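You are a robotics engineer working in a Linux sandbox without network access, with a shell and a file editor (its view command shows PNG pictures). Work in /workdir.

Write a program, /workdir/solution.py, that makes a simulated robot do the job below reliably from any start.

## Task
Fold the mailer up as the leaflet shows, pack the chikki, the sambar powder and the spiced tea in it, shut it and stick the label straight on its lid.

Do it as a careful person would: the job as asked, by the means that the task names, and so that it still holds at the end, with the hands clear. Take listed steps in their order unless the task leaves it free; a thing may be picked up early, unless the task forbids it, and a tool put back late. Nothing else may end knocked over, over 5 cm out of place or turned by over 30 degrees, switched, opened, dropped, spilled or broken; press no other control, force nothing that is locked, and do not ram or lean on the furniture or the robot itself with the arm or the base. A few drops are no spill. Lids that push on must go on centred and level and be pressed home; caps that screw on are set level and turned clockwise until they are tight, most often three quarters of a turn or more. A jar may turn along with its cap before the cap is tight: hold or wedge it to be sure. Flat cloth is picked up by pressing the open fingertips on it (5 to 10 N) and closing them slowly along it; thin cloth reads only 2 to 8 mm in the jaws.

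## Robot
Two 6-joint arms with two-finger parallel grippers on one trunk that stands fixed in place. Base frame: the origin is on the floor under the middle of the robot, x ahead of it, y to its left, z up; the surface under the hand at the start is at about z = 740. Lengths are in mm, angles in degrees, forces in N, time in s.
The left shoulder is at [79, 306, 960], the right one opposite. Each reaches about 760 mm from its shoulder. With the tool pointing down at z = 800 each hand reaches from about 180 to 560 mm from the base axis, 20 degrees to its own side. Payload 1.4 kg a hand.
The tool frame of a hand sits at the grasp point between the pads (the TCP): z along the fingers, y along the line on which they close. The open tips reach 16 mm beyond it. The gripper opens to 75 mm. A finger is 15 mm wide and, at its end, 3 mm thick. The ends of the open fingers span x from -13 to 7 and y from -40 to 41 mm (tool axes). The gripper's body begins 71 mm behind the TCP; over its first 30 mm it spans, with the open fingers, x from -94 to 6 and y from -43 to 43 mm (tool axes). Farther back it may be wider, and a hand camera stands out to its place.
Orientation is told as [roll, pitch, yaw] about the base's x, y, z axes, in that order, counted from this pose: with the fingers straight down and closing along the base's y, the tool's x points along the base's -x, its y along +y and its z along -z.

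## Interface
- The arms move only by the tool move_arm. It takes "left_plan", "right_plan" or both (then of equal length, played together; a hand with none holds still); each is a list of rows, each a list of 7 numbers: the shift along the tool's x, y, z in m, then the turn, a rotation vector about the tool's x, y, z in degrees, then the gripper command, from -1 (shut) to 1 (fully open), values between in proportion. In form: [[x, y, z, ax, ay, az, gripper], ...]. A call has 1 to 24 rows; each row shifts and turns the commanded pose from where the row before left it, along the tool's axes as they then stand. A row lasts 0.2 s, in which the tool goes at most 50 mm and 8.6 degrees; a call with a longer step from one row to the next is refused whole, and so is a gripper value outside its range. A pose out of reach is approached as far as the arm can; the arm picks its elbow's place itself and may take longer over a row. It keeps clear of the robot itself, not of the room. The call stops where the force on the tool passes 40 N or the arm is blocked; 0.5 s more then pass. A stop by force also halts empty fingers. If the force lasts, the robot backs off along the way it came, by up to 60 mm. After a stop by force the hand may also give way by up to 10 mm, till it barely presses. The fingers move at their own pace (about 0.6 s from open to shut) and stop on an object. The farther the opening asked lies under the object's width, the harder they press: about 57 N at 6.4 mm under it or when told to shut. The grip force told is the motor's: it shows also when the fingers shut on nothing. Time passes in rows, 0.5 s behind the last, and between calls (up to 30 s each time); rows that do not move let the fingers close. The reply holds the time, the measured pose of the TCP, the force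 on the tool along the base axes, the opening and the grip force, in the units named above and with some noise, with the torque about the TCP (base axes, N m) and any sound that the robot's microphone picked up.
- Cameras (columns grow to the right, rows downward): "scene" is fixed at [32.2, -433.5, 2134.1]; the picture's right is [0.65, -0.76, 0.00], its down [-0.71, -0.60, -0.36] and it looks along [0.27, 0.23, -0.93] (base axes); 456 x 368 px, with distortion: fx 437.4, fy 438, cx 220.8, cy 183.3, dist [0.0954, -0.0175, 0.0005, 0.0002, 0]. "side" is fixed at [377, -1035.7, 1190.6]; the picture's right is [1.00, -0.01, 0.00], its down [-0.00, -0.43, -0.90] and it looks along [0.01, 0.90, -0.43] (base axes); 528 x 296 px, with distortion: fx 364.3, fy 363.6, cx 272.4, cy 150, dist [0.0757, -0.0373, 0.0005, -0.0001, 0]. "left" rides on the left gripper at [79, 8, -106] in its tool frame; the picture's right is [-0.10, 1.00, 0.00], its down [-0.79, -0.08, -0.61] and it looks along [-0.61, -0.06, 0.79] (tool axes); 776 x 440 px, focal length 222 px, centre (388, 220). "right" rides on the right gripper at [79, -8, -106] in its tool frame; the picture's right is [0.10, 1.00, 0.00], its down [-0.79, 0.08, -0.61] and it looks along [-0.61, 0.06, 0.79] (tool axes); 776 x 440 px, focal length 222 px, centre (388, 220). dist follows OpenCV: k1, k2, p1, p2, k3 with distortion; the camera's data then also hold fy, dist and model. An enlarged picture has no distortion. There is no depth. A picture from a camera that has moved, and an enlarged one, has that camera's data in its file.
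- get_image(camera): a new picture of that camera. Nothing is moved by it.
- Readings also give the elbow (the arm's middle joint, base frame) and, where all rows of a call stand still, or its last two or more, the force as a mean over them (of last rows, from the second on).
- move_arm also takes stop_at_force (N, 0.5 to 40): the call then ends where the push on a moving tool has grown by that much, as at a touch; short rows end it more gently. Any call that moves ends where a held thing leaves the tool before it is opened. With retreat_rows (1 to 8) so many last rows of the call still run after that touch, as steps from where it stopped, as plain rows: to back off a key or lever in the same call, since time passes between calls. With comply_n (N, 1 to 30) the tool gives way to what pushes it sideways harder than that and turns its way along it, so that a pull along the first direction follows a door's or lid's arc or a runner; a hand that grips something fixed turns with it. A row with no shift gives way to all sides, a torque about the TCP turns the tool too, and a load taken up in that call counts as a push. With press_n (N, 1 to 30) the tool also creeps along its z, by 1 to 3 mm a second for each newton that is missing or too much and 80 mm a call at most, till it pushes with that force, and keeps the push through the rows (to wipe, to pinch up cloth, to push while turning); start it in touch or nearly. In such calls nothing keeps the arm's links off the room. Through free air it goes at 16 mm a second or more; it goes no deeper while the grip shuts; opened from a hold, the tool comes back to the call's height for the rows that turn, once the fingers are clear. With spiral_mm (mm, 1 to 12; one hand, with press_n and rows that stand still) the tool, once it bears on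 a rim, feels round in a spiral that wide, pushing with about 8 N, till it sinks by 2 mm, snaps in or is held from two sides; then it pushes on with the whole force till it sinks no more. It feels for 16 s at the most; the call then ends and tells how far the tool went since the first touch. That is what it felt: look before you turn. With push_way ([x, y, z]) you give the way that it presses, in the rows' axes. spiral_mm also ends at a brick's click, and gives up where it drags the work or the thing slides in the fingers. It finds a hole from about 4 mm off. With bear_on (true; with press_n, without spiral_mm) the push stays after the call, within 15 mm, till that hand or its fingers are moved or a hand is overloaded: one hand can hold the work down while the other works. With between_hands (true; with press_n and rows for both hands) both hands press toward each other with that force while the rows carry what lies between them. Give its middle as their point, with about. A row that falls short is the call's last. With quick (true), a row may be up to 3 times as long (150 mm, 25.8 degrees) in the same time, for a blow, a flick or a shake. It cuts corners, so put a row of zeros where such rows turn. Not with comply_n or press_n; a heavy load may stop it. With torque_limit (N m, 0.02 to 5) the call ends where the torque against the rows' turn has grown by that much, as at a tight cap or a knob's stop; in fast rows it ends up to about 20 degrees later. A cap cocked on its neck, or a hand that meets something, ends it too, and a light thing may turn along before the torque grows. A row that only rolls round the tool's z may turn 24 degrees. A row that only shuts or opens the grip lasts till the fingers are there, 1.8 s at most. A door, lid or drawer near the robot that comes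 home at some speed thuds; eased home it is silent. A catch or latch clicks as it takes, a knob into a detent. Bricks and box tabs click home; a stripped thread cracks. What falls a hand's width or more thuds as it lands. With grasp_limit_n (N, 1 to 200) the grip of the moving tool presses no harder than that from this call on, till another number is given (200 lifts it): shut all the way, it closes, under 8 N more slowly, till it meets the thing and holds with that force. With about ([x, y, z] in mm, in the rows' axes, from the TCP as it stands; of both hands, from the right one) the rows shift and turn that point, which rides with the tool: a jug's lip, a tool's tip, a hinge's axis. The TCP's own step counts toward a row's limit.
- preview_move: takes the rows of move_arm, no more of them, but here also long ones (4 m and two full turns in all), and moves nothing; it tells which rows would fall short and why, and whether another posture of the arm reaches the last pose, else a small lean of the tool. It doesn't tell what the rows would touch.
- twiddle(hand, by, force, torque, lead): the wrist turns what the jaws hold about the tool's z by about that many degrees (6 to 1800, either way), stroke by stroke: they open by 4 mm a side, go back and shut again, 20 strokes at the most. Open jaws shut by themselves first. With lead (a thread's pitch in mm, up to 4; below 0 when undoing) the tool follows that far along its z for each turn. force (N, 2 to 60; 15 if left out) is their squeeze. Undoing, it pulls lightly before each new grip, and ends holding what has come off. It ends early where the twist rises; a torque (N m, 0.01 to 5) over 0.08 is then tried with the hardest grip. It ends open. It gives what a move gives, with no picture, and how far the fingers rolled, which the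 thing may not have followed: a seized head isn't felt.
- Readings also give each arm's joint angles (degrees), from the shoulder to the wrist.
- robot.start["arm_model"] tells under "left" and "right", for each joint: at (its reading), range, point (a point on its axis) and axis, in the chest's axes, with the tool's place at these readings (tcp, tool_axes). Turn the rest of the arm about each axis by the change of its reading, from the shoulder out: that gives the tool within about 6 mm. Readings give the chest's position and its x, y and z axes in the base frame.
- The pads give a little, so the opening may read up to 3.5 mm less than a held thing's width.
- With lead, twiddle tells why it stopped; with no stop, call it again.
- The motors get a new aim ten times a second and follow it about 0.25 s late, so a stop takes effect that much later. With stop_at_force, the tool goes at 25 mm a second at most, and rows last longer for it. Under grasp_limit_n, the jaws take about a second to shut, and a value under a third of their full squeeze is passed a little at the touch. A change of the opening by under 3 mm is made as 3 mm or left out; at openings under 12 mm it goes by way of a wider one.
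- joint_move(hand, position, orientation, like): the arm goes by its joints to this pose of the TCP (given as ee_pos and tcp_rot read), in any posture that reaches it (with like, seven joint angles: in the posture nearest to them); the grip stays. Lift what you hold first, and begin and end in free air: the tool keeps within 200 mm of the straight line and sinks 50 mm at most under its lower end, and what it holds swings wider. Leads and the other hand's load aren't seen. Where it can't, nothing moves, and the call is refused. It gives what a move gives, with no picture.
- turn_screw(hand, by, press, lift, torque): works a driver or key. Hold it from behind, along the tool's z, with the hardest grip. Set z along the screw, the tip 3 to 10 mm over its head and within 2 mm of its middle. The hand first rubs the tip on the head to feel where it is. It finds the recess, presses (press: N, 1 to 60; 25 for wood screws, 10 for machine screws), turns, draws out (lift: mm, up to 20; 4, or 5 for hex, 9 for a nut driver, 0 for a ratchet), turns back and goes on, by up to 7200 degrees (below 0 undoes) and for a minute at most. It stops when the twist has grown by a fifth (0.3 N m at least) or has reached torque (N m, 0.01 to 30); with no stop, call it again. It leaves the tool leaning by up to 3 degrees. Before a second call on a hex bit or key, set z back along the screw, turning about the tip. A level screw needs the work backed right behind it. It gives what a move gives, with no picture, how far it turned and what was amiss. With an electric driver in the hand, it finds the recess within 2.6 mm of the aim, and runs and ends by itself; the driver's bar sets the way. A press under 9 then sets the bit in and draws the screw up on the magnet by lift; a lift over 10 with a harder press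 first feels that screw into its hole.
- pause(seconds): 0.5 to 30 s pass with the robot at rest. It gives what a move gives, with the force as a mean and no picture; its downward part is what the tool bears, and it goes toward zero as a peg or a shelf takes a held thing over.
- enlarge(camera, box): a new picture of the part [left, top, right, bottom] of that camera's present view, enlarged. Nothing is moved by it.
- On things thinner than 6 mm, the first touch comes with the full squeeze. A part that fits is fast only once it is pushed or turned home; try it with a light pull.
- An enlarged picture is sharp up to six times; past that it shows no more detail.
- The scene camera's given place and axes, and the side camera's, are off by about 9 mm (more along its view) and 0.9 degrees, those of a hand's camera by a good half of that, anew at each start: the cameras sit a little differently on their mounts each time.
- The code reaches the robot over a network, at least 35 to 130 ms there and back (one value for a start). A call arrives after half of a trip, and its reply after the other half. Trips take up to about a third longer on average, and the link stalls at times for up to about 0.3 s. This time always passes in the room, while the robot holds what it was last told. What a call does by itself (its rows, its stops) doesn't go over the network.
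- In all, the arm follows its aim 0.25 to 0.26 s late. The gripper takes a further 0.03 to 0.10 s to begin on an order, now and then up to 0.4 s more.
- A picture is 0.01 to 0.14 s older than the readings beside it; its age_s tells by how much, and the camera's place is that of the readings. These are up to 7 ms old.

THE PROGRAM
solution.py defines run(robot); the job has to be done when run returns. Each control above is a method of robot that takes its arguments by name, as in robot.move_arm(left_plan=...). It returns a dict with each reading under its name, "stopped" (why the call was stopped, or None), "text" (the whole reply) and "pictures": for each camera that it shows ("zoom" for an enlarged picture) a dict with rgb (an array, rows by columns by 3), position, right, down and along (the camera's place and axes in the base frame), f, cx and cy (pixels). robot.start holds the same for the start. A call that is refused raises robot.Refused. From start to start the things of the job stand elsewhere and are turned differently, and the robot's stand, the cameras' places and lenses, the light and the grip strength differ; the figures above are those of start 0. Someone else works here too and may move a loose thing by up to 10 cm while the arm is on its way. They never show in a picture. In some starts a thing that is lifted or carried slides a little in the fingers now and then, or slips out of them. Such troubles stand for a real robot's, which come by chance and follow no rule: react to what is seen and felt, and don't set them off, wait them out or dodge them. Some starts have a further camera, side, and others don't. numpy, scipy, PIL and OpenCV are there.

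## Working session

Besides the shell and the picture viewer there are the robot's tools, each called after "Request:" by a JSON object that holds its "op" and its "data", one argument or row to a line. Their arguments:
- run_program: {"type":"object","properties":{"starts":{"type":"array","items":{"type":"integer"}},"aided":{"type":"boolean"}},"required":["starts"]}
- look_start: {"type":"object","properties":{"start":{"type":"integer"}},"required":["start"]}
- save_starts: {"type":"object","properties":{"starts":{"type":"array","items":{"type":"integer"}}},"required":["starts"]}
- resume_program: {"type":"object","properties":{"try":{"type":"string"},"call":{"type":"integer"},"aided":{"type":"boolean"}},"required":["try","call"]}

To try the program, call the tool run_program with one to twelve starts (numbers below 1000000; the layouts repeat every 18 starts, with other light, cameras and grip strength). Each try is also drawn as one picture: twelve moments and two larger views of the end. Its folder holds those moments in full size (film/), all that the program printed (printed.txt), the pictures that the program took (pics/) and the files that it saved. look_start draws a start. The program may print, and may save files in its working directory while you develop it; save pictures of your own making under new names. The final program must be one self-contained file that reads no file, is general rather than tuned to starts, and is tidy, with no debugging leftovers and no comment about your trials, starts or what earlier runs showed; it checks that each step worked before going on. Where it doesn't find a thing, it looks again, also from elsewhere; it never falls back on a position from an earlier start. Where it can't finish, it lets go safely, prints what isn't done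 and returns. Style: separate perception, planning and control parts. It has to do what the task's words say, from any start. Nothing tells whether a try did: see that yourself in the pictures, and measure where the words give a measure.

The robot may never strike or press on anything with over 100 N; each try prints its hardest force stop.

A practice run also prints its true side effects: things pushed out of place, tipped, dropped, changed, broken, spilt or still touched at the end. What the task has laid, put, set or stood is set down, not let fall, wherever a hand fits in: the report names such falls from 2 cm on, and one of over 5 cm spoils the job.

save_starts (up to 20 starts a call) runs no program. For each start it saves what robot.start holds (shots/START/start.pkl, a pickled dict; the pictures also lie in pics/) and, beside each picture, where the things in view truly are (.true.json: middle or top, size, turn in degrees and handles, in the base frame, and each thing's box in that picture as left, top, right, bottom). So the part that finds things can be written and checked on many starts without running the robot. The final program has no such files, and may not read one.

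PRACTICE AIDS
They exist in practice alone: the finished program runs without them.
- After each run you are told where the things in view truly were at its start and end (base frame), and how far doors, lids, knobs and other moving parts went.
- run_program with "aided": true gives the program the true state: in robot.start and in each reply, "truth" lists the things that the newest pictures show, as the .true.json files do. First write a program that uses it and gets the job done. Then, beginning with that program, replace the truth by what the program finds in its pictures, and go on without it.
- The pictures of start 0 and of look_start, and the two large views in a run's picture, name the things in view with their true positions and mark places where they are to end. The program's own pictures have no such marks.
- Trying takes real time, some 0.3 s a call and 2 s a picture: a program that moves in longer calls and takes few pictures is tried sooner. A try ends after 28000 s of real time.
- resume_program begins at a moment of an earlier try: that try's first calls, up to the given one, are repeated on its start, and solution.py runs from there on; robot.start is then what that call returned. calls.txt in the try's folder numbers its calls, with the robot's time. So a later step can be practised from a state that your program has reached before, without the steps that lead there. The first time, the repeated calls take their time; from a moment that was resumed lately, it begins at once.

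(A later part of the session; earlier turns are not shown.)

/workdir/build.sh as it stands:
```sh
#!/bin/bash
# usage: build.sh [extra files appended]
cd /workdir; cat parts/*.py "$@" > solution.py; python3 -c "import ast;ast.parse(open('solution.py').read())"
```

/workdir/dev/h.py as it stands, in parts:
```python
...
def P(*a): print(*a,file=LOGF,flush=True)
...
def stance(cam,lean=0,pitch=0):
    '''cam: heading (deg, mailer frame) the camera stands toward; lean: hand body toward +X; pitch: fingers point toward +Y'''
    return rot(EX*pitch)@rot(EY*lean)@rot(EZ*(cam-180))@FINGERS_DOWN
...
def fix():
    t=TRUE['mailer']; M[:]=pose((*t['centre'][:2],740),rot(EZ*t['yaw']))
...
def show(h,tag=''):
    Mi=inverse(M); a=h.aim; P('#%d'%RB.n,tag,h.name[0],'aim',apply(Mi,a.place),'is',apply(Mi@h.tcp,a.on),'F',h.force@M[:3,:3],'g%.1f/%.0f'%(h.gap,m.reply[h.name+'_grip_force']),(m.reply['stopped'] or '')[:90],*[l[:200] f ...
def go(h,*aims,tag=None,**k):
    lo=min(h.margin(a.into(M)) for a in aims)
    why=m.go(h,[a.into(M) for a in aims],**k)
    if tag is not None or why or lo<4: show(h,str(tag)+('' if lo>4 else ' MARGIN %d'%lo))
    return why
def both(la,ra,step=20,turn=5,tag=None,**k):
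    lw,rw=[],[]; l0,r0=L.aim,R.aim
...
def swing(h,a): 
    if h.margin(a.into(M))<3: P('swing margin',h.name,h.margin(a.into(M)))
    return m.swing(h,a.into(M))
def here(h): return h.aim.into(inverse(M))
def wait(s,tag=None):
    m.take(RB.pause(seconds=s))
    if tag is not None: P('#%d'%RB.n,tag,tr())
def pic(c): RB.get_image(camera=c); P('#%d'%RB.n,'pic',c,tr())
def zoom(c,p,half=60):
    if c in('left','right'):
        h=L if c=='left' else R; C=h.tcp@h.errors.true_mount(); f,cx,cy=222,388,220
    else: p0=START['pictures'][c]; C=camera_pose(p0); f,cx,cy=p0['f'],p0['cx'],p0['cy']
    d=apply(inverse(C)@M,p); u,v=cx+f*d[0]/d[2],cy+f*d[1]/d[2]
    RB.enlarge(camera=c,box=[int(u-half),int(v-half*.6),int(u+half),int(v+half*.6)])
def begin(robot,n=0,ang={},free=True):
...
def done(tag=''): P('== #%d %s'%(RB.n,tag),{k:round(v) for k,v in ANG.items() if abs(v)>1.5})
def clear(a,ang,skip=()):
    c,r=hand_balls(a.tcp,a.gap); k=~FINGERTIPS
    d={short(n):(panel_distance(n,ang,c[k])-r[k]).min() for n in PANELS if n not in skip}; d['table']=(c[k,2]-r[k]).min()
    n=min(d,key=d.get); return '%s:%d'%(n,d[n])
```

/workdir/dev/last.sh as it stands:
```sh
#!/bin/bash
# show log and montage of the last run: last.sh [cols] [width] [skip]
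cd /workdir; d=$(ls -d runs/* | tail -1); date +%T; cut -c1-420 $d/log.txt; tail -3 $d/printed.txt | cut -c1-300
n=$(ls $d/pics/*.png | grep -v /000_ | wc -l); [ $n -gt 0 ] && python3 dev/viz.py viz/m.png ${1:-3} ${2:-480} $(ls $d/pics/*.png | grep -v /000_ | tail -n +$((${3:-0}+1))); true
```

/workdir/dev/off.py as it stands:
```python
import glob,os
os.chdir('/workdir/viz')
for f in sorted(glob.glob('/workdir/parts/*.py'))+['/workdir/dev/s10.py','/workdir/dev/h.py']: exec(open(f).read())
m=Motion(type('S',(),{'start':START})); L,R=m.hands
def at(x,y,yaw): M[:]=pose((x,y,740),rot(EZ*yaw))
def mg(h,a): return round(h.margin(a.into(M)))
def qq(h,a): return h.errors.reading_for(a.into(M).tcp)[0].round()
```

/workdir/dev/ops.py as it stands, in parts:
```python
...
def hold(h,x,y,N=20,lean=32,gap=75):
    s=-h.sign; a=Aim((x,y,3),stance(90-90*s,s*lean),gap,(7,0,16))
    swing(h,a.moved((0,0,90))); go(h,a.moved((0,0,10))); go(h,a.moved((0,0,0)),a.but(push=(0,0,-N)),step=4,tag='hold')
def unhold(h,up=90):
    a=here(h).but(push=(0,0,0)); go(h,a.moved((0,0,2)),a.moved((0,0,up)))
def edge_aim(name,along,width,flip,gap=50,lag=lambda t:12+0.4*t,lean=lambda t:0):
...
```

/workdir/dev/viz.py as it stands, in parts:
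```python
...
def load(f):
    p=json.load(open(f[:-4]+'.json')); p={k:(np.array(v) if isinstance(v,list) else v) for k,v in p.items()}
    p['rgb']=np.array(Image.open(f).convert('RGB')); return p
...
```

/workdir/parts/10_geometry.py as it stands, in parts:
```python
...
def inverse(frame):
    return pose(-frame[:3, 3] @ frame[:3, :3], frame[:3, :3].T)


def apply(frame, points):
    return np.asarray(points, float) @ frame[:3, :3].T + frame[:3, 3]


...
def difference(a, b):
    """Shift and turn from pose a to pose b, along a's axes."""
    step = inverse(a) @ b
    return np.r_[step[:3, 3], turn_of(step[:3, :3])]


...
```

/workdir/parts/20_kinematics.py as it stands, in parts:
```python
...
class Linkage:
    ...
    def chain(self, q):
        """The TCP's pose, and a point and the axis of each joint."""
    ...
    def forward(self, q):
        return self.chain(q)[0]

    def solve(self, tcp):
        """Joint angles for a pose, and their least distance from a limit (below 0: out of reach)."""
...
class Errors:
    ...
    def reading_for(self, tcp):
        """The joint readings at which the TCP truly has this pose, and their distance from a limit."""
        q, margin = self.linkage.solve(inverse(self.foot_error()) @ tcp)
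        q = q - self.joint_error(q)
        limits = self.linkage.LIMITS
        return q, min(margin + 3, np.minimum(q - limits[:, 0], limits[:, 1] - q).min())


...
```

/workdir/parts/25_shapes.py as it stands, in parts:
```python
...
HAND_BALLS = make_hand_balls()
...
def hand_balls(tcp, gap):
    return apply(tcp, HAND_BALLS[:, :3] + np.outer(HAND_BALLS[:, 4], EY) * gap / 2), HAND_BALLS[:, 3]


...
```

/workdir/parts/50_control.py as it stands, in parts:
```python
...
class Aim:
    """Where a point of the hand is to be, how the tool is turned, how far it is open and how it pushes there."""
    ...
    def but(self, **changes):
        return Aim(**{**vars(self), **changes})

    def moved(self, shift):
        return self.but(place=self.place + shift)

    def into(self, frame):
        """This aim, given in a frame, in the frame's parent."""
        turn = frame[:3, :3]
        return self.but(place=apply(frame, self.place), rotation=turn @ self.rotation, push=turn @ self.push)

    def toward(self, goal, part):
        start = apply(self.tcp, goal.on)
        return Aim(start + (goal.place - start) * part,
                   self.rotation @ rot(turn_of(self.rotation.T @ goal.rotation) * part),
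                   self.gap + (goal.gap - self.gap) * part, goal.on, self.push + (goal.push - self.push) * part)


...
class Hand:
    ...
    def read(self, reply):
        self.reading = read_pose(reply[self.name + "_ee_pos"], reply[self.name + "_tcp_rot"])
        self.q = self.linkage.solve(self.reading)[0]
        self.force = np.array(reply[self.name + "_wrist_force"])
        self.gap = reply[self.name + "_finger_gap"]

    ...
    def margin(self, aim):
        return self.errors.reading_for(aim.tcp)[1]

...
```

```bash
cd /workdir && cat >> dev/ops.py <<'EOF'
def tipzoom(h,half=22):
    a=h.aim; zoom(h.name,apply(inverse(M)@h.tcp,a.on),half)
def edge_lift(h,a,top,H=5,N=3,tags=(),see=False):
    swing(h,a(0,0,9,60)); go(h,a(0,0,9,10)); go(h,a(0,0,9,0),a(0,0,9,0,N),step=4,tag='down')
    go(h,a(0,N*.6,5,0,N),a(0,H+N*.6,0,0,N),a(0,H+N*.6,0,0,N),step=3,tag='edge')
    if see: tipzoom(h)
    last=0
    for t1 in (*tags,top):
        go(h,*[a(t,H) for t in np.linspace(last,t1,int((t1-last)/4)+2)],tag=t1); last=t1
        if see: tipzoom(h)
EOF
cat > dev/e2.py <<'EOF'
def run(robot):
    begin(robot,9); pic('scene'); fix()
    hold(L,0,85,20)
    a=edge_aim('front',-45,62.3,-1,75,lag=lambda t:4+0.7*t)
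    edge_lift(R,a,40,tags=(8,20),see=True); wait(3,'w')
    go(R,a(40,0),a(25,0),a(25,0,15,10),a(25,0,15,80),tag='rel'); unhold(L); fix()
    hold(L,-20,10,20)
    a=edge_aim(('inner',1),0,61.4,1,75,lag=lambda t:4+0.7*t)
    edge_lift(R,a,40,tags=(8,20),see=True); wait(3,'w')
    go(R,a(40,0),a(25,0),a(25,0,15,10),a(25,0,15,80),tag='rel'); unhold(L); fix(); done()
EOF
cat > /tmp/a.py <<'EOF'
exec(open('/workdir/dev/off.py').read()); exec(open('/workdir/dev/ops.py').read())
at(360,-6,-84)
for a in (edge_aim('front',-45,62.3,-1,75,lag=lambda t:4+0.7*t),edge_aim(('inner',1),0,61.4,1,75,lag=lambda t:4+0.7*t)):
  for t in (0,40): print(t,mg(R,a(t)),a(t).place,a(t).rotation[:,0],a(t).rotation[:,2])
EOF
python3 /tmp/a.py;  ./build.sh dev/s10.py dev/h.py dev/ops.py dev/e2.py
```

```text
0 60 [  45.  -121.3    0. ] [1. 0. 0.] [ 0.   0.1 -1. ]
40 39 [  45.  -107.7   40.4] [1. 0. 0.] [ 0.  -0.1 -1. ]
0 54 [229.5   0.    0. ] [ 0. -1.  0.] [-0.1  0.  -1. ]
40 43 [216.1   0.   39.8] [ 0. -1.  0.] [ 0.1  0.  -1. ]
```

Request:
{"op": "resume_program", "data": {
  "try": "023_start10",
  "call": 9,
  "aided": true
}}

```text
start 10: the program ran to its end; ended at 72 s after 38 calls; force stops 1, the hardest at 40 N; side effects: none; picture: runs/025_start10/film.png
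truly, at the start (base frame, mm): mailer middle [391.0, -20.0, 741.0], turned -73.0 degrees; chikki middle [373.0, -516.0, 749.0], turned -139.0 degrees; mailer inside top [395.0, -19.0, 743.0], turned -73.0 degrees; sambar powder middle [370.0, 331.0, 751.0], turned 179.0 degrees; spiced tea middle [294.0, -304.0, 751.0], turned -154.0 degrees; label middle [545.0, -311.0, 815.0], turned -74.0 degrees; mailer right front ear middle [341.0, -162.0, 741.0], turned to -0.0 degrees (shut 90.0, open 0.0); mailer right wall top middle [439.0, -178.0, 741.0], turned to 0.0 degrees (shut 90.0, open 0.0); mailer right inner wall middle [449.0, -210.0, 741.0], turned to 0.0 degrees (shut 90.0, open 0.0); mailer right outer wall middle [429.0, -144.0, 741.0], turned to -0.0 degrees (shut 90.0, open 0.0); mailer left inner wall middle [333.0, 170.0, 741.0], turned to 0.0 degrees (shut 90.0, open 0.0); mailer front wall middle [304.0, -46.0, 741.0], turned to 0.0 degrees (shut 90.0, open 0.0); mailer left wall top middle [343.0, 138.0, 741.0], turned to 0.0 degrees (shut 90.0, open 0.0); mailer right back ear middle [511.0, -110.0, 741.0], turned to 0.0 degrees (shut 90.0, open 0.0); label feeder middle [581.0, -300.0, 777.0], turned -74.0 degrees; mailer left outer wall middle [353.0, 104.0, 741.0], turned to -0.0 degrees (shut 90.0, open 0.0)
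truly, at the end (base frame, mm): mailer middle [353.0, -9.0, 741.0], turned -84.0 degrees; chikki middle [373.0, -516.0, 749.0], turned -139.0 degrees; mailer inside top [357.0, -8.0, 743.0], turned -84.0 degrees; sambar powder middle [370.0, 331.0, 751.0], turned 179.0 degrees; spiced tea middle [294.0, -304.0, 751.0], turned -154.0 degrees; label middle [545.0, -311.0, 815.0], turned -74.0 degrees; mailer back wall middle [443.0, 0.0, 742.0], turned to 0.0 degrees (shut 90.0, open 0.0); mailer right inner wall middle [372.0, -207.0, 742.0], turned to -0.0 degrees (shut 90.0, open 0.0); mailer left outer wall middle [340.0, 121.0, 742.0], turned to 0.0 degrees (shut 90.0, open 0.0); mailer left back ear middle [429.0, 121.0, 742.0], turned to 0.2 degrees (shut 90.0, open 0.0); mailer front wall middle [263.0, -18.0, 742.0], turned to 0.1 degrees (shut 90.0, open 0.0); mailer right wall top middle [369.0, -173.0, 742.0], turned to 0.2 degrees (shut 90.0, open 0.0); mailer right back ear middle [453.0, -120.0, 742.0], turned to 0.3 degrees (shut 90.0, open 0.0); mailer lid middle [531.0, 9.0, 742.0], turned to -0.0 degrees (shut 90.0, open 0.0); mailer right outer wall middle [366.0, -138.0, 742.0], turned to 0.0 degrees (shut 90.0, open 0.0); mailer left wall top middle [336.0, 155.0, 742.0], turned to -0.0 degrees (shut 90.0, open 0.0)
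truly, parts that move: mailer right front ear turns from 90 (shut) to 0 (open) degrees: -0 at the start, -0 to -0 on the way, 0 at the end; mailer right wall top turns from 90 (shut) to 0 (open) degrees: 0 at the start, 0 to 0.2 on the way, 0.2 at the end; mailer right inner wall turns from 90 (shut) to 0 (open) degrees: 0 at the start, 0 to 0 on the way, -0 at the end; mailer right outer wall turns from 90 (shut) to 0 (open) degrees: -0 at the start, -0 to 0.2 on the way, 0 at the end; mailer left inner wall turns from 90 (shut) to 0 (open) degrees: 0 at the start, 0 to 0 on the way, -0 at the end; mailer front wall turns from 90 (shut) to 0 (open) degrees: 0 at the start, 0 to 0.1 on the way, 0.1 at the end; mailer left wall top turns from 90 (shut) to 0 (open) degrees: 0 at the start, 0 to 0 on the way, -0 at the end; mailer right back ear turns from 90 (shut) to 0 (open) degrees: 0 at the start, 0 to 0.3 on the way, 0.3 at the end
```

```bash
cd /workdir && dev/last.sh 4 380 1
```

```text
09:02:55
#12 pic scene M[360, -6, 741] y-84.0 t0 
#15 hold l aim [ 0. 85.  3.] is [-3.8 81.   0.3] F [-4.3 -5.4 21.7] g74.5/0  M[360, -6, 741] y-84.0 t0 
#18 down r aim [  45.  -130.3    0. ] is [123.  -31.   51.9] F [11.3  9.3  1.4] g74.9/1  right hand out of reach, approached as far as the arm can: row 2 (row 2: the arm would meet the other arm; short by 4.0 mm and 0.0 degrees) M[360, -6, 741] y-84.0 t0 
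#19 edge r aim [  45.  -121.3    0. ] is [124.7 -28.9  55.8] F [12.2  2.8  0.4] g74.9/1  right hand out of reach, approached as far as the arm can: row 3 (row 3: the arm would meet the other arm; short by 4.0 mm and 1.0 degrees) M[360, -6, 741] y-84.0 t0 
#21 8 r aim [  45.  -120.9    8.7] is [126.3 -32.9  61.8] F [10.1  3.  -2. ] g74.9/2  M[360, -6, 741] y-84.0 t0 
#23 20 r aim [  45.  -118.1   21.4] is [127.6 -37.8  72.6] F [ 9.   3.3 -4.7] g74.9/1  M[360, -6, 742] y-84.0 t0 
#25 40 r aim [  45.  -107.7   40.4] is [128.4 -38.5  75.7] F [10.5 -1.3 -2.9] g74.9/1  M[360, -6, 742] y-84.0 t0 
#27 w M[360, -6, 742] y-84.0 t0 
#28 rel r aim [  45.  -131.1  106.5] is [ 83.5 -77.4 143.5] F [ 0.9 -1.6 -1.4] g74.9/0  M[360, -6, 741] y-84.0 t0 
#31 None l aim [ 7.4 89.6 22.1] is [ 7.4 89.6 22.1] F [-0.4  1.8  1.1] g74.5/0 stopped in row 3 (left hand): the force on the tool passed its limit at 40 N (the readings M[365, -11, 742] y-84.0 t0 
#33 hold l aim [-20.  10.   3.] is [-15.8  23.    3.2] F [-1.4  0.3 13.6] g74.5/0  M[353, -9, 741] y-84.0 t0 
#36 down r aim [238.5   0.    0.3] is [278.6  45.5  27.9] F [0.  1.2 1.3] g74.9/0  M[353, -9, 741] y-84.0 t0 
#37 edge r aim [229.5   0.    0.2] is [238.7  50.6  27.1] F [-0.2  3.3 -2. ] g74.9/0  M[353, -9, 741] y-84.0 t0 
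#39 8 r aim [229.1   0.    8.8] is [246.7  54.9  41.1] F [ 0.8  1.7 -2.3] g74.9/0  M[353, -9, 741] y-84.0 t0 
#41 20 r aim [226.2   0.   21.3] is [242.7  54.2  52.2] F [ 0.4 -0.6 -1. ] g74.9/0  M[353, -9, 741] y-84.0 t0 
#43 40 r aim [216.   0.  40.] is [233.8  55.7  71.5] F [0.9 1.7 0. ] g74.9/0  M[353, -9, 741] y-84.0 t0 
#45 w M[353, -9, 741] y-84.0 t0 
#46 rel r aim [239.    0.  106.4] is [279.5  50.  137. ] F [ 0.2  2.4 -1.8] g74.9/0  M[353, -9, 741] y-84.0 t0 
== #47  {}
```

View /workdir/viz/m.png

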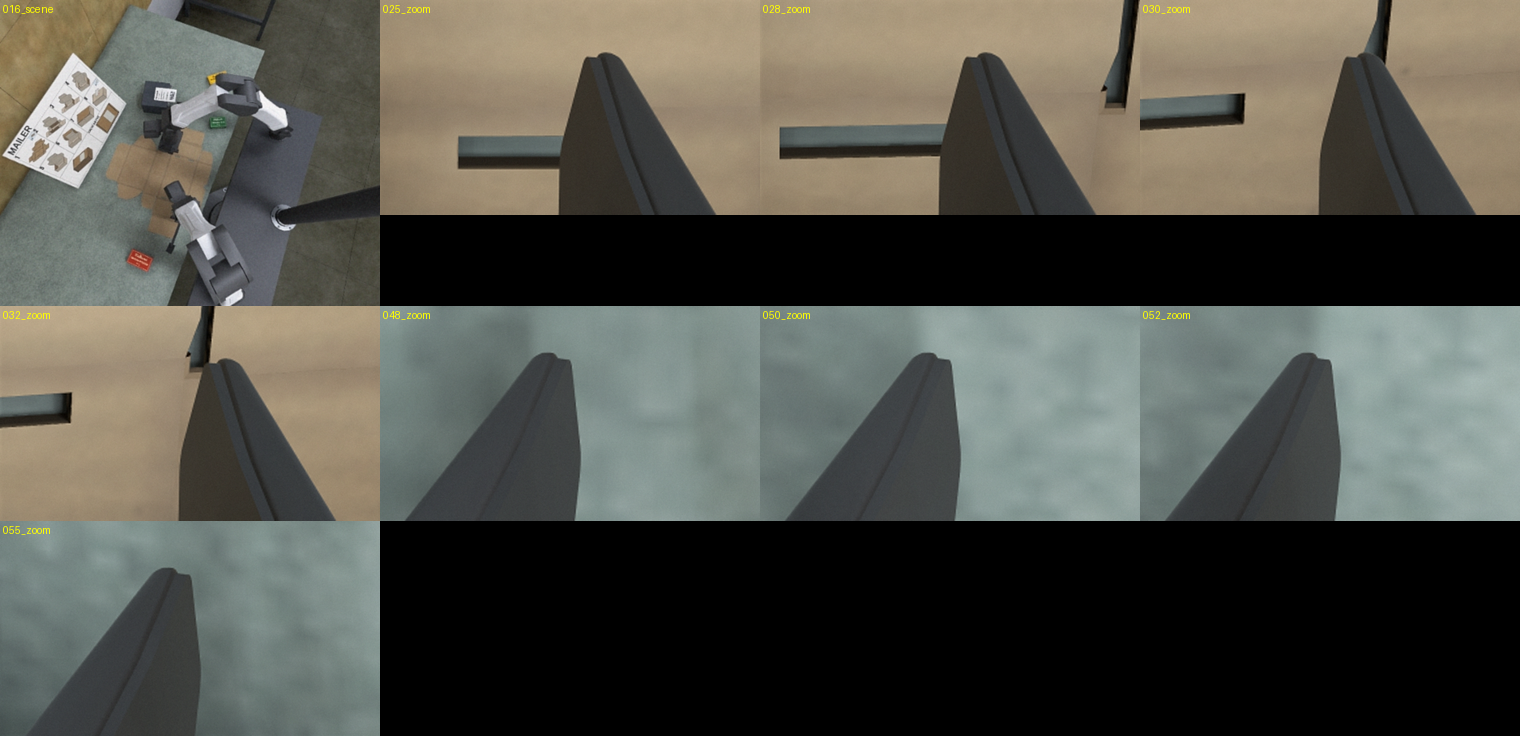

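```bash
cd /workdir && python3 - <<'EOF'
s=open('dev/h.py').read()
s=s.replace("""    return why
def both""","""    if why and not ok: raise Halt(why)
    return why
class Halt(Exception): pass
def park(h,z=130,x=230,y=-10):
    s=-h.sign; a=here(h)
    if a.place[2]<z-20: go(h,a.but(push=(0,0,0)).moved((0,0,z-a.place[2])))
    swing(h,Aim((s*x,y,z),stance(90-90*s,s*15),a.gap))
def run(robot):
    try: main(robot)
    except Halt as e: P('HALT',e)
def both""").replace("def go(h,*aims,tag=None,**k):","def go(h,*aims,tag=None,ok=False,**k):").replace("    return m.swing(h,a.into(M))","    why=m.swing(h,a.into(M))\n    if why: show(h,'swing'); raise Halt(why)")
open('dev/h.py','w').write(s)
EOF
cat > dev/e2.py <<'EOF'
def main(robot):
    begin(robot,9); pic('scene'); fix(); park(R)
    a=edge_aim('front',-55,62.3,-1,75,lag=lambda t:4+0.7*t)
    swing(R,a(0,0,9,60))
    hold(L,-20,85,20)
    edge_lift(R,a,40,tags=(8,20),see=True); wait(3,'w')
    go(R,a(40,0),a(25,0),a(25,0,15,10),a(25,0,15,80),tag='rel'); park(R); unhold(L); fix()
    hold(L,-20,10,20)
    a=edge_aim(('inner',1),0,61.4,1,75,lag=lambda t:4+0.7*t)
    edge_lift(R,a,40,tags=(8,20),see=True); wait(3,'w')
    go(R,a(40,0),a(25,0),a(25,0,15,10),a(25,0,15,80),tag='rel'); unhold(L); fix(); done()
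EOF
./build.sh dev/s10.py dev/h.py dev/ops.py dev/e2.py
```

```text
(no output)
```

Request:
{"op": "resume_program", "data": {
  "try": "023_start10",
  "call": 9,
  "aided": true
}}

```text
start 10: the program ran to its end; ended at 33 s after 13 calls; force stops 1, the hardest at 40 N; side effects: parcel is still touched; picture: runs/026_start10/film.png
truly, at the start (base frame, mm): mailer middle [391.0, -20.0, 741.0], turned -73.0 degrees; chikki middle [373.0, -516.0, 749.0], turned -139.0 degrees; mailer inside top [395.0, -19.0, 743.0], turned -73.0 degrees; sambar powder middle [370.0, 331.0, 751.0], turned 179.0 degrees; spiced tea middle [294.0, -304.0, 751.0], turned -154.0 degrees; label middle [545.0, -311.0, 815.0], turned -74.0 degrees; mailer right front ear middle [341.0, -162.0, 741.0], turned to -0.0 degrees (shut 90.0, open 0.0); mailer right wall top middle [439.0, -178.0, 741.0], turned to 0.0 degrees (shut 90.0, open 0.0); mailer right inner wall middle [449.0, -210.0, 741.0], turned to 0.0 degrees (shut 90.0, open 0.0); mailer right outer wall middle [429.0, -144.0, 741.0], turned to -0.0 degrees (shut 90.0, open 0.0); mailer left inner wall middle [333.0, 170.0, 741.0], turned to 0.0 degrees (shut 90.0, open 0.0); mailer front wall middle [304.0, -46.0, 741.0], turned to 0.0 degrees (shut 90.0, open 0.0); mailer left wall top middle [343.0, 138.0, 741.0], turned to 0.0 degrees (shut 90.0, open 0.0); mailer right back ear middle [511.0, -110.0, 741.0], turned to 0.0 degrees (shut 90.0, open 0.0); label feeder middle [581.0, -300.0, 777.0], turned -74.0 degrees; mailer left outer wall middle [353.0, 104.0, 741.0], turned to -0.0 degrees (shut 90.0, open 0.0)
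truly, at the end (base frame, mm): mailer middle [360.0, -7.0, 741.0], turned -84.0 degrees; chikki middle [373.0, -516.0, 749.0], turned -139.0 degrees; mailer inside top [364.0, -6.0, 743.0], turned -84.0 degrees; sambar powder middle [370.0, 331.0, 751.0], turned 179.0 degrees; spiced tea middle [294.0, -304.0, 751.0], turned -154.0 degrees; label middle [545.0, -311.0, 815.0], turned -74.0 degrees; mailer right front ear middle [283.0, -136.0, 742.0], turned to -0.0 degrees (shut 90.0, open 0.0); mailer back wall middle [450.0, 2.0, 742.0], turned to 0.0 degrees (shut 90.0, open 0.0); mailer right outer wall middle [373.0, -136.0, 742.0], turned to 0.0 degrees (shut 90.0, open 0.0); mailer left outer wall middle [347.0, 123.0, 742.0], turned to 0.0 degrees (shut 90.0, open 0.0); mailer right wall top middle [376.0, -171.0, 742.0], turned to 0.2 degrees (shut 90.0, open 0.0); mailer front wall middle [270.0, -16.0, 742.0], turned to 0.0 degrees (shut 90.0, open 0.0); mailer left back ear middle [437.0, 123.0, 742.0], turned to 0.1 degrees (shut 90.0, open 0.0); mailer left wall top middle [343.0, 157.0, 742.0], turned to 0.0 degrees (shut 90.0, open 0.0); mailer right inner wall middle [380.0, -205.0, 742.0], turned to -0.0 degrees (shut 90.0, open 0.0); mailer left front ear middle [259.0, 105.0, 742.0], turned to 0.3 degrees (shut 90.0, open 0.0)
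truly, parts that move: mailer right front ear turns from 90 (shut) to 0 (open) degrees: -0 at the start, -0 to -0 on the way, -0 at the end; mailer right wall top turns from 90 (shut) to 0 (open) degrees: 0 at the start, 0 to 0.2 on the way, 0.2 at the end; mailer right inner wall turns from 90 (shut) to 0 (open) degrees: 0 at the start, 0 to 0 on the way, -0 at the end; mailer right outer wall turns from 90 (shut) to 0 (open) degrees: -0 at the start, -0 to 0.1 on the way, 0 at the end; mailer left inner wall turns from 90 (shut) to 0 (open) degrees: 0 at the start, 0 to 0 on the way, -0 at the end; mailer front wall turns from 90 (shut) to 0 (open) degrees: 0 at the start, 0 to 0 on the way, 0 at the end; mailer left wall top turns from 90 (shut) to 0 (open) degrees: 0 at the start, 0 to 0 on the way, 0 at the end; mailer right back ear turns from 90 (shut) to 0 (open) degrees: 0 at the start, 0 to 0 on the way, 0 at the end
```

```bash
cd /workdir && dev/last.sh 4 380 2
```

```text
09:04:30
#12 pic scene M[360, -6, 741] y-84.0 t0 
#18 hold l aim [-20.  85.   3.] is [-39.7  11.5   4.1] F [-11.2 -16.4  32.4] g74.9/2  M[360, -6, 741] y-84.0 t0 
#21 down r aim [  55.  -130.3    0. ] is [  87.9 -101.    36.3] F [24.2 -2.7 29.8] g74.9/2  M[360, -6, 741] y-84.0 t0 
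#22 edge r aim [100.7 -65.2  68. ] is [100.7 -65.2  68. ] F [0.9 0.4 1.3] g74.5/0 stopped in row 2 (right hand): the force on the tool passed its limit at 40 N (the reading M[360, -7, 741] y-84.0 t0 
HALT stopped in row 2 (right hand): the force on the tool passed its limit at 40 N (the readings are from after the stop) (hand on the other arm); the commanded pose is now the measured oneTraceback (most recent call last):
    fh = fp.fileno()
         ^^^^^^^^^
AttributeError: '_idat' object has no attribute 'fileno'

During handling of the above exception, another exception occurred:

Traceback (most recent call last):
  File "/workdir/dev/viz.py", line 25, in <module>
    montage(sys.argv[4:],sys.argv[1],int(sys.argv[2]),int(sys.argv[3]))
    ~~~~~~~^^^^^^^^^^^^^^^^^^^^^^^^^^^^^^^^^^^^^^^^^^^^^^^^^^^^^^^^^^^^
  File "/workdir/dev/viz.py", line 23, in montage
    m.save(out)
    ~~~~~~^^^^^
ValueError: cannot write empty image
```

View /workdir/viz/m.png

```bash
cd /workdir && ls runs/026_start10/film; python3 -c "
from PIL import Image
import glob
f=sorted(glob.glob('runs/026_start10/film/*'));print([Image.open(x).size for x in f][-3:]); print(Image.open('runs/026_start10/film.png').size)"
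```

```text
00_17s.png
01_17s.png
02_17s.png
03_17s.png
04_18s.png
05_18s.png
06_24s.png
07_24s.png
08_30s.png
09_30s.png
10_33s.png
11_33s.png
[(640, 400), (640, 400), (640, 400)]
(1280, 1000)
```

View /workdir/runs/026_start10/film.png

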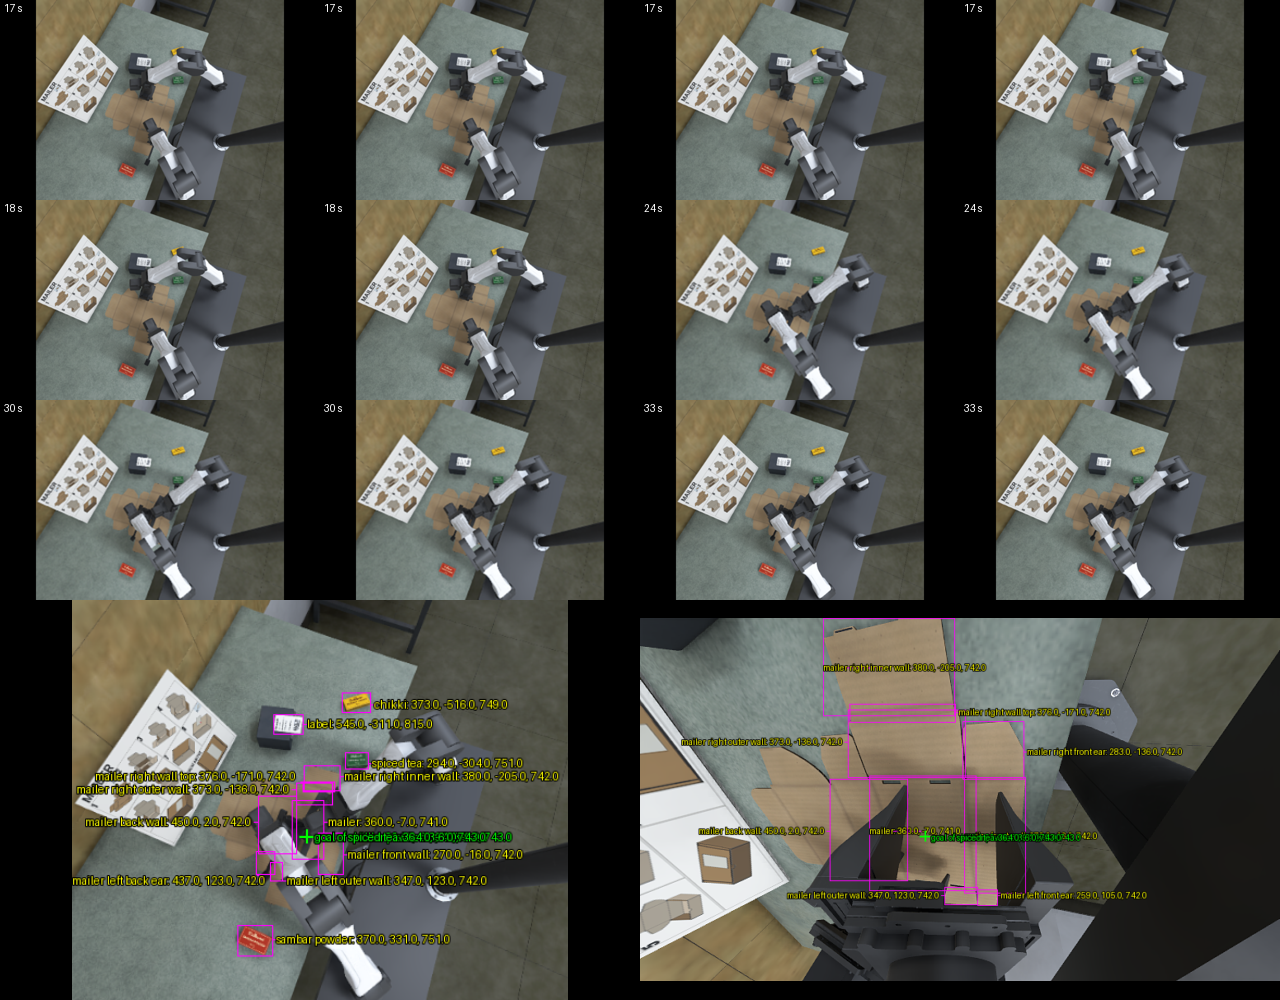

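```bash
cd /workdir && cat > dev/e2.py <<'EOF'
import pickle
def main(robot):
    begin(robot,9); park(R,200,260); out=[]; rng=np.random.default_rng(1)
    for lean,cam in ((-32,180),(0,180),(-10,270)):
        swing(L,Aim((-40,20,60),stance(cam,lean),75)); 
        for i in range(26):
            Rt=stance(rng.choice([0,0,-90,-45]),rng.uniform(-5,40),rng.uniform(-15,30)); y=rng.uniform(-110,110); z=rng.uniform(40,110)
            A=Aim((230,y,z),Rt,75).into(M); B=Aim((-60,y,z),Rt,75).into(M)
            if min(R.margin(A),R.margin(A.toward(B,.7)))<5: continue
            seq=[R.command]+[R.linkage.forward(R.errors.reading_for(A.toward(B,p).tcp)[0]) for p in np.linspace(0,1,23)]
            rows=[[*(d[:3]/1000).tolist(),*d[3:].tolist(),1.0] for d in (difference(a,b) for a,b in zip(seq,seq[1:]))]
            t=RB.preview_move(right_plan=rows)['text']; out.append((L.q,[R.linkage.solve(s)[0] for s in seq[1:]],t))
    pickle.dump(out,open('pv.pkl','wb')); P(out[0][2],out[1][2])
EOF
./build.sh dev/s10.py dev/h.py dev/ops.py dev/e2.py
```

```text
(no output)
```

Request:
{"op": "resume_program", "data": {
  "try": "023_start10",
  "call": 9,
  "aided": false
}}

```text
start 10: the program crashed; ended at 17 s after 1 calls; force stops 0; side effects: none; picture: runs/027_start10/film.png
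truly, at the start (base frame, mm): mailer middle [391.0, -20.0, 741.0], turned -73.0 degrees; chikki middle [373.0, -516.0, 749.0], turned -139.0 degrees; mailer inside top [395.0, -19.0, 743.0], turned -73.0 degrees; sambar powder middle [370.0, 331.0, 751.0], turned 179.0 degrees; spiced tea middle [294.0, -304.0, 751.0], turned -154.0 degrees; label middle [545.0, -311.0, 815.0], turned -74.0 degrees; mailer right front ear middle [341.0, -162.0, 741.0], turned to -0.0 degrees (shut 90.0, open 0.0); mailer right wall top middle [439.0, -178.0, 741.0], turned to 0.0 degrees (shut 90.0, open 0.0); mailer right inner wall middle [449.0, -210.0, 741.0], turned to 0.0 degrees (shut 90.0, open 0.0); mailer right outer wall middle [429.0, -144.0, 741.0], turned to -0.0 degrees (shut 90.0, open 0.0); mailer left inner wall middle [333.0, 170.0, 741.0], turned to 0.0 degrees (shut 90.0, open 0.0); mailer front wall middle [304.0, -46.0, 741.0], turned to 0.0 degrees (shut 90.0, open 0.0); mailer left wall top middle [343.0, 138.0, 741.0], turned to 0.0 degrees (shut 90.0, open 0.0); mailer right back ear middle [511.0, -110.0, 741.0], turned to 0.0 degrees (shut 90.0, open 0.0); label feeder middle [581.0, -300.0, 777.0], turned -74.0 degrees; mailer left outer wall middle [353.0, 104.0, 741.0], turned to -0.0 degrees (shut 90.0, open 0.0)
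truly, at the end (base frame, mm): mailer middle [360.0, -6.0, 741.0], turned -84.0 degrees; chikki middle [373.0, -516.0, 749.0], turned -139.0 degrees; mailer inside top [364.0, -6.0, 743.0], turned -84.0 degrees; sambar powder middle [370.0, 331.0, 751.0], turned 179.0 degrees; spiced tea middle [294.0, -304.0, 751.0], turned -154.0 degrees; label middle [545.0, -311.0, 815.0], turned -74.0 degrees; mailer right back ear middle [461.0, -118.0, 742.0], turned to 0.0 degrees (shut 90.0, open 0.0); mailer left front ear middle [259.0, 106.0, 742.0], turned to 0.3 degrees (shut 90.0, open 0.0); mailer right wall top middle [376.0, -170.0, 742.0], turned to 0.2 degrees (shut 90.0, open 0.0); mailer right outer wall middle [373.0, -135.0, 742.0], turned to 0.1 degrees (shut 90.0, open 0.0); mailer left wall top middle [343.0, 158.0, 742.0], turned to 0.0 degrees (shut 90.0, open 0.0); mailer left outer wall middle [347.0, 123.0, 742.0], turned to 0.0 degrees (shut 90.0, open 0.0); mailer right inner wall middle [380.0, -204.0, 742.0], turned to -0.0 degrees (shut 90.0, open 0.0); mailer left inner wall middle [340.0, 192.0, 742.0], turned to -0.0 degrees (shut 90.0, open 0.0); mailer right lid wing middle [550.0, -98.0, 742.0], turned to 0.0 degrees (shut 90.0, open 0.0); mailer right front ear middle [283.0, -136.0, 742.0], turned to -0.0 degrees (shut 90.0, open 0.0)
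truly, parts that move: mailer right front ear turns from 90 (shut) to 0 (open) degrees: -0 at the start, -0 to -0 on the way, -0 at the end; mailer right wall top turns from 90 (shut) to 0 (open) degrees: 0 at the start, 0 to 0.2 on the way, 0.2 at the end; mailer right inner wall turns from 90 (shut) to 0 (open) degrees: 0 at the start, 0 to 0 on the way, -0 at the end; mailer right outer wall turns from 90 (shut) to 0 (open) degrees: -0 at the start, -0 to 0.1 on the way, 0.1 at the end; mailer left inner wall turns from 90 (shut) to 0 (open) degrees: 0 at the start, 0 to 0 on the way, -0 at the end; mailer front wall turns from 90 (shut) to 0 (open) degrees: 0 at the start, 0 to 0 on the way, 0 at the end; mailer left wall top turns from 90 (shut) to 0 (open) degrees: 0 at the start, 0 to 0 on the way, 0 at the end; mailer right back ear turns from 90 (shut) to 0 (open) degrees: 0 at the start, 0 to 0 on the way, 0 at the end
Traceback (most recent call last):
  File "solution.py", line 494, in run
    try: main(robot)
         ~~~~^^^^^^^
  File "solution.py", line 608, in main
    begin(robot,9); park(R,200,260); out=[]; rng=np.random.default_rng(1)
    ~~~~~^^^^^^^^^
  File "solution.py", line 527, in begin
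    fix()
    ~~~^^
  File "solution.py", line 476, in fix
    t=TRUE['mailer']; M[:]=pose((*t['centre'][:2],740),rot(EZ*t['yaw']))
      ~~~~^^^^^^^^^^
KeyError: 'mailer'
```

```bash
cd /workdir && dev/last.sh 2>&1 | cut -c1-900 | head -20
```

```text
09:05:48
#10 pic scene 
    t=TRUE['mailer']; M[:]=pose((*t['centre'][:2],740),rot(EZ*t['yaw']))
      ~~~~^^^^^^^^^^
KeyError: 'mailer'
```

Request:
{"op": "resume_program", "data": {
  "try": "023_start10",
  "call": 9,
  "aided": true
}}

```text
start 10: the program ran to its end; ended at 35 s after 82 calls; force stops 0; side effects: none; picture: runs/028_start10/film.png
truly, at the start (base frame, mm): mailer middle [391.0, -20.0, 741.0], turned -73.0 degrees; chikki middle [373.0, -516.0, 749.0], turned -139.0 degrees; mailer inside top [395.0, -19.0, 743.0], turned -73.0 degrees; sambar powder middle [370.0, 331.0, 751.0], turned 179.0 degrees; spiced tea middle [294.0, -304.0, 751.0], turned -154.0 degrees; label middle [545.0, -311.0, 815.0], turned -74.0 degrees; mailer right front ear middle [341.0, -162.0, 741.0], turned to -0.0 degrees (shut 90.0, open 0.0); mailer right wall top middle [439.0, -178.0, 741.0], turned to 0.0 degrees (shut 90.0, open 0.0); mailer right inner wall middle [449.0, -210.0, 741.0], turned to 0.0 degrees (shut 90.0, open 0.0); mailer right outer wall middle [429.0, -144.0, 741.0], turned to -0.0 degrees (shut 90.0, open 0.0); mailer left inner wall middle [333.0, 170.0, 741.0], turned to 0.0 degrees (shut 90.0, open 0.0); mailer front wall middle [304.0, -46.0, 741.0], turned to 0.0 degrees (shut 90.0, open 0.0); mailer left wall top middle [343.0, 138.0, 741.0], turned to 0.0 degrees (shut 90.0, open 0.0); mailer right back ear middle [511.0, -110.0, 741.0], turned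 to 0.0 degrees (shut 90.0, open 0.0); label feeder middle [581.0, -300.0, 777.0], turned -74.0 degrees; mailer left outer wall middle [353.0, 104.0, 741.0], turned to -0.0 degrees (shut 90.0, open 0.0)
truly, at the end (base frame, mm): mailer middle [360.0, -6.0, 741.0], turned -84.0 degrees; chikki middle [373.0, -516.0, 749.0], turned -139.0 degrees; mailer inside top [364.0, -6.0, 743.0], turned -84.0 degrees; sambar powder middle [370.0, 331.0, 751.0], turned 179.0 degrees; spiced tea middle [294.0, -304.0, 751.0], turned -154.0 degrees; label middle [545.0, -311.0, 815.0], turned -74.0 degrees; mailer back wall middle [450.0, 3.0, 741.0], turned to -0.0 degrees (shut 90.0, open 0.0); mailer left outer wall middle [347.0, 123.0, 742.0], turned to 0.0 degrees (shut 90.0, open 0.0); mailer left back ear middle [437.0, 123.0, 742.0], turned to 0.0 degrees (shut 90.0, open 0.0); mailer front wall middle [270.0, -15.0, 742.0], turned to 0.0 degrees (shut 90.0, open 0.0); mailer left wall top middle [343.0, 158.0, 742.0], turned to 0.0 degrees (shut 90.0, open 0.0); mailer left front ear middle [259.0, 106.0, 742.0], turned to 0.3 degrees (shut 90.0, open 0.0); mailer left inner wall middle [340.0, 192.0, 742.0], turned to -0.0 degrees (shut 90.0, open 0.0); mailer lid middle [539.0, 12.0, 742.0], turned to 0.0 degrees (shut 90.0, open 0.0); mailer right outer wall middle [373.0, -135.0, 742.0], turned to 0.1 degrees (shut 90.0, open 0.0); mailer left lid wing middle [528.0, 122.0, 742.0], turned to 0.0 degrees (shut 90.0, open 0.0)
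truly, parts that move: mailer right front ear turns from 90 (shut) to 0 (open) degrees: -0 at the start, -0 to -0 on the way, -0 at the end; mailer right wall top turns from 90 (shut) to 0 (open) degrees: 0 at the start, 0 to 0.2 on the way, 0.2 at the end; mailer right inner wall turns from 90 (shut) to 0 (open) degrees: 0 at the start, 0 to 0 on the way, -0 at the end; mailer right outer wall turns from 90 (shut) to 0 (open) degrees: -0 at the start, -0 to 0.1 on the way, 0.1 at the end; mailer left inner wall turns from 90 (shut) to 0 (open) degrees: 0 at the start, 0 to 0 on the way, -0 at the end; mailer front wall turns from 90 (shut) to 0 (open) degrees: 0 at the start, 0 to 0 on the way, 0 at the end; mailer left wall top turns from 90 (shut) to 0 (open) degrees: 0 at the start, 0 to 0 on the way, 0 at the end; mailer right back ear turns from 90 (shut) to 0 (open) degrees: 0 at the start, 0 to 0 on the way, 0 at the end
```

```bash
cd /workdir && dev/last.sh 2>&1 | cut -c1-1100 | head -12
```

```text
09:07:24
every row is in reach right hand would fall short: row 21, 22, 23 (row 21: the arm would meet the other arm; short by 3.0 mm and 0.0 degrees; no clear posture reaches the last pose from here; it does with the tool turned by [14.0, 2.0, 5.0] degrees about the base axes)
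```

```bash
cd /workdir && cat >> parts/25_shapes.py <<'EOF'
def arm_balls(linkage, q, gap):
    """Centres and radii of balls that cover a hand, its wrist and its forearm."""
    tcp, (_, _, elbow, knuckle, wrist, _), axes = linkage.chain(q)
    centres, radii = hand_balls(tcp, gap)
    links = [knuckle + (elbow - knuckle) * part for part in (0, 0.15, 0.3, 0.45, 0.6, 0.8, 1)]
    links += [wrist + axes[4] * 35, wrist + axes[4] * 65, (wrist + knuckle) / 2 + axes[4] * 45]
    return np.vstack([centres, links]), np.r_[radii, 42, 38, 36, 36, 36, 38, 45, 33, 33, 33]


def ball_gap(a, b):
    """The least room between two sets of balls."""
    squares = (a[0] ** 2).sum(1)[:, None] + (b[0] ** 2).sum(1) - 2 * a[0] @ b[0].T
    return (np.sqrt(np.maximum(squares, 0)) - a[1][:, None] - b[1]).min()


EOF
cat > /tmp/a.py <<'EOF'
exec(open('/workdir/dev/off.py').read())
import pickle,re
print(vars(L.linkage),len(HAND_BALLS))
out=pickle.load(open('/workdir/runs/028_start10/pv.pkl','rb')); o=[]
for ql,qs,t in out:
    g=[ball_gap(arm_balls(L.linkage,ql,75),arm_balls(R.linkage,q,75)) for q in qs]
    mm=re.search(r'row (\d+): ([^;]*); short by ([\d.]+)',t)
    if not mm: o.append('free%d'%min(g)); continue
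    k=int(mm[1])-1; a,b=arm_balls(L.linkage,ql,75),arm_balls(R.linkage,qs[k],75)
    D=np.linalg.norm(a[0][:,None]-b[0],axis=2)-a[1][:,None]-b[1]; i,j=np.unravel_index(D.argmin(),D.shape); n=len(HAND_BALLS)
    o.append('%s(%d,%d|%d,%d)'%('' if 'other arm' in mm[2] else mm[2][-12:],g[k-1],g[k],i-n,j-n))
print(' '.join(o))
EOF
python3 /tmp/a.py
```

```text
{'foot': array([ 59.9, 300. , 960. ]), 'offset': np.float64(20.017242567346795), 'upper': np.float64(264.04999526604814), 'fore': np.float64(252.17027977142743), 'crank': np.float64(13.763524440699229), 'wrist': np.float64(74.09115641699418), 'tool': array([ 43.9,   0. , 166.3])} 99
free-20 (-24,-29|-9,-27) (-16,-19|-13,-25) (-7,-7|-30,-30) (-15,-10|-13,-13) (-32,-37|-13,-9) (-17,-25|-13,-9) (-10,-15|-9,-26) (9,8|1,8) free-17 free-3 free-6 (7,-5|-11,-11) (8,1|0,8) (-15,-20|-21,-30) free3 free24 (-20,-23|-10,-19) (-22,-23|-10,-9) (-10,-21|-13,-9) free13 (-17,-19|-27,-20) (-10,-17|-9,-10) free-15 (-2,-8|-26,-12) free-17 (4,-5|8,-13) (9,-2|-11,-26) (7,-5|8,8) (-3,-8|8,-13) (8,-4|-12,-35) (-3,-13|7,8) (2,-8|-10,-37) (-5,-18|-12,-27) (-15,-11|-13,-27) (17,4|0,8) (-9,-14|-13,-28) (0,-6|-13,-37) (12,0|8,-7) (3,-6|9,2) (4,3|-9,-27) (0,-9|-9,-26) (10,-3|8,8) (20,5|9,8) (1,-4|-13,-27) (15,11|0,8) (11,0|-9,-26) (7,-7|8,8) (-6,-11|-10,-26) (25,11|8,8) (10,0|8,-10) (-5,-17|7,-13) (1,-7|-34,-10) (-10,-12|7,8) (-19,-18|-21,-14) (-14,-20|-24,-13) (2,-9|-34,-26) (-17,-15|-34,-29) (-16,-15|-17,-29) (-15,-18|-2,7) (14,2|8,8) (12,1|9,8) free-29 free-19 (0,-12|7,8) (3,-9|-4,-10) free4 free-38 free-22 (-1,-5|-1,8) (6,-6|9,8) (-18,-16|-21,-13) free-24 (0,-8|-21,-26) (-6,-13|-25,-27)
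```

```bash
cd /workdir && python3 - <<'EOF'
s=open('dev/h.py').read()
s=s.replace("""    lo=min(h.margin(a.into(M)) for a in aims)
""","""    lo=min(h.margin(a.into(M)) for a in aims); check(h,[h.errors.reading_for(a.into(M).tcp)[0] for a in aims],aims[-1].gap)
""").replace("""    why=m.swing(h,a.into(M))""","""    q=h.errors.reading_for(a.into(M).tcp)[0]; check(h,[h.q+(q-h.q)*p for p in np.linspace(0.1,1,10)],a.gap)
    why=m.swing(h,a.into(M))""")
s+='''
def check(h,qs,gap):
    o=R if h is L else L; b=arm_balls(o.linkage,o.q,o.gap); g=min(ball_gap(arm_balls(h.linkage,q,gap),b) for q in qs)
    if g<15: P('  arms gap',round(g))
    if g<-5: raise Halt('arms')
def armgap(la,ra):
    return round(ball_gap(*[arm_balls(h.linkage,h.errors.reading_for(a.into(M).tcp)[0],a.gap) for h,a in ((L,la),(R,ra))]))
def hold_aim(h,x,y,lean=32,gap=75,cam=None):
    s=-h.sign; return Aim((x,y,3),stance(90-90*s,s*lean),gap,(7,0,16))
'''
open('dev/h.py','w').write(s)
EOF
cat > /tmp/a.py <<'EOF'
exec(open('/workdir/dev/off.py').read()); exec(open('/workdir/dev/ops.py').read())
at(360,-6,-84)
for hx,hy,ln in ((-20,85,32),(0,85,45),(-40,85,45),(-40,20,45),(0,140,45),(-80,0,45)):
  H=hold_aim(L,hx,hy,ln); o=[]
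  for al in (-25,-55,-80):
    a=edge_aim('front',al,62.3,-1,75,lag=lambda t:4+0.7*t); o.append([armgap(H,a(t)) for t in (0,40)])
  print(hx,hy,ln,mg(L,H),clear(H,{}),o)
EOF
python3 /tmp/a.py
```

```text
-20 85 32 62 base:17 [[53, 6], [54, 20], [56, 28]]
0 85 45 52 base:15 [[52, 2], [53, 25], [57, 28]]
-40 85 45 50 base:15 [[54, 27], [60, 30], [68, 41]]
-40 20 45 51 i-:15 [[-8, -18], [1, -9], [13, 8]]
0 140 45 49 back:15 [[92, 43], [106, 61], [110, 77]]
-80 0 45 41 base:15 [[-10, -2], [18, 22], [43, 45]]
```

```bash
cd /workdir && cat > dev/e2.py <<'EOF'
def main(robot):
    begin(robot,9); pic('scene'); fix(); park(R,y=-100)
    a=edge_aim('front',-55,62.3,-1,75,lag=lambda t:4+0.7*t)
    hold(L,-25,85,20,40)
    swing(R,a(0,0,9,40).moved((60,0,0)))
    edge_lift(R,a,40,tags=(8,20),see=True); wait(3,'w')
    go(R,a(40,0),a(25,0),a(25,0,15,10),a(25,0,15,40),a(25,0,15,40).moved((80,0,30)),tag='rel'); park(R); unhold(L); fix()
    hold(L,-20,10,20)
    a=edge_aim(('inner',1),0,61.4,1,75,lag=lambda t:4+0.7*t)
    edge_lift(R,a,40,tags=(8,20),see=True); wait(3,'w')
    go(R,a(40,0),a(25,0),a(25,0,15,10),a(25,0,15,80),tag='rel'); unhold(L); fix(); done()
EOF
sed -i 's/swing(h,a(0,0,9,60)); go/swing(h,a(0,0,9,35)); go/' dev/ops.py
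./build.sh dev/s10.py dev/h.py dev/ops.py dev/e2.py
```

```text
(no output)
```

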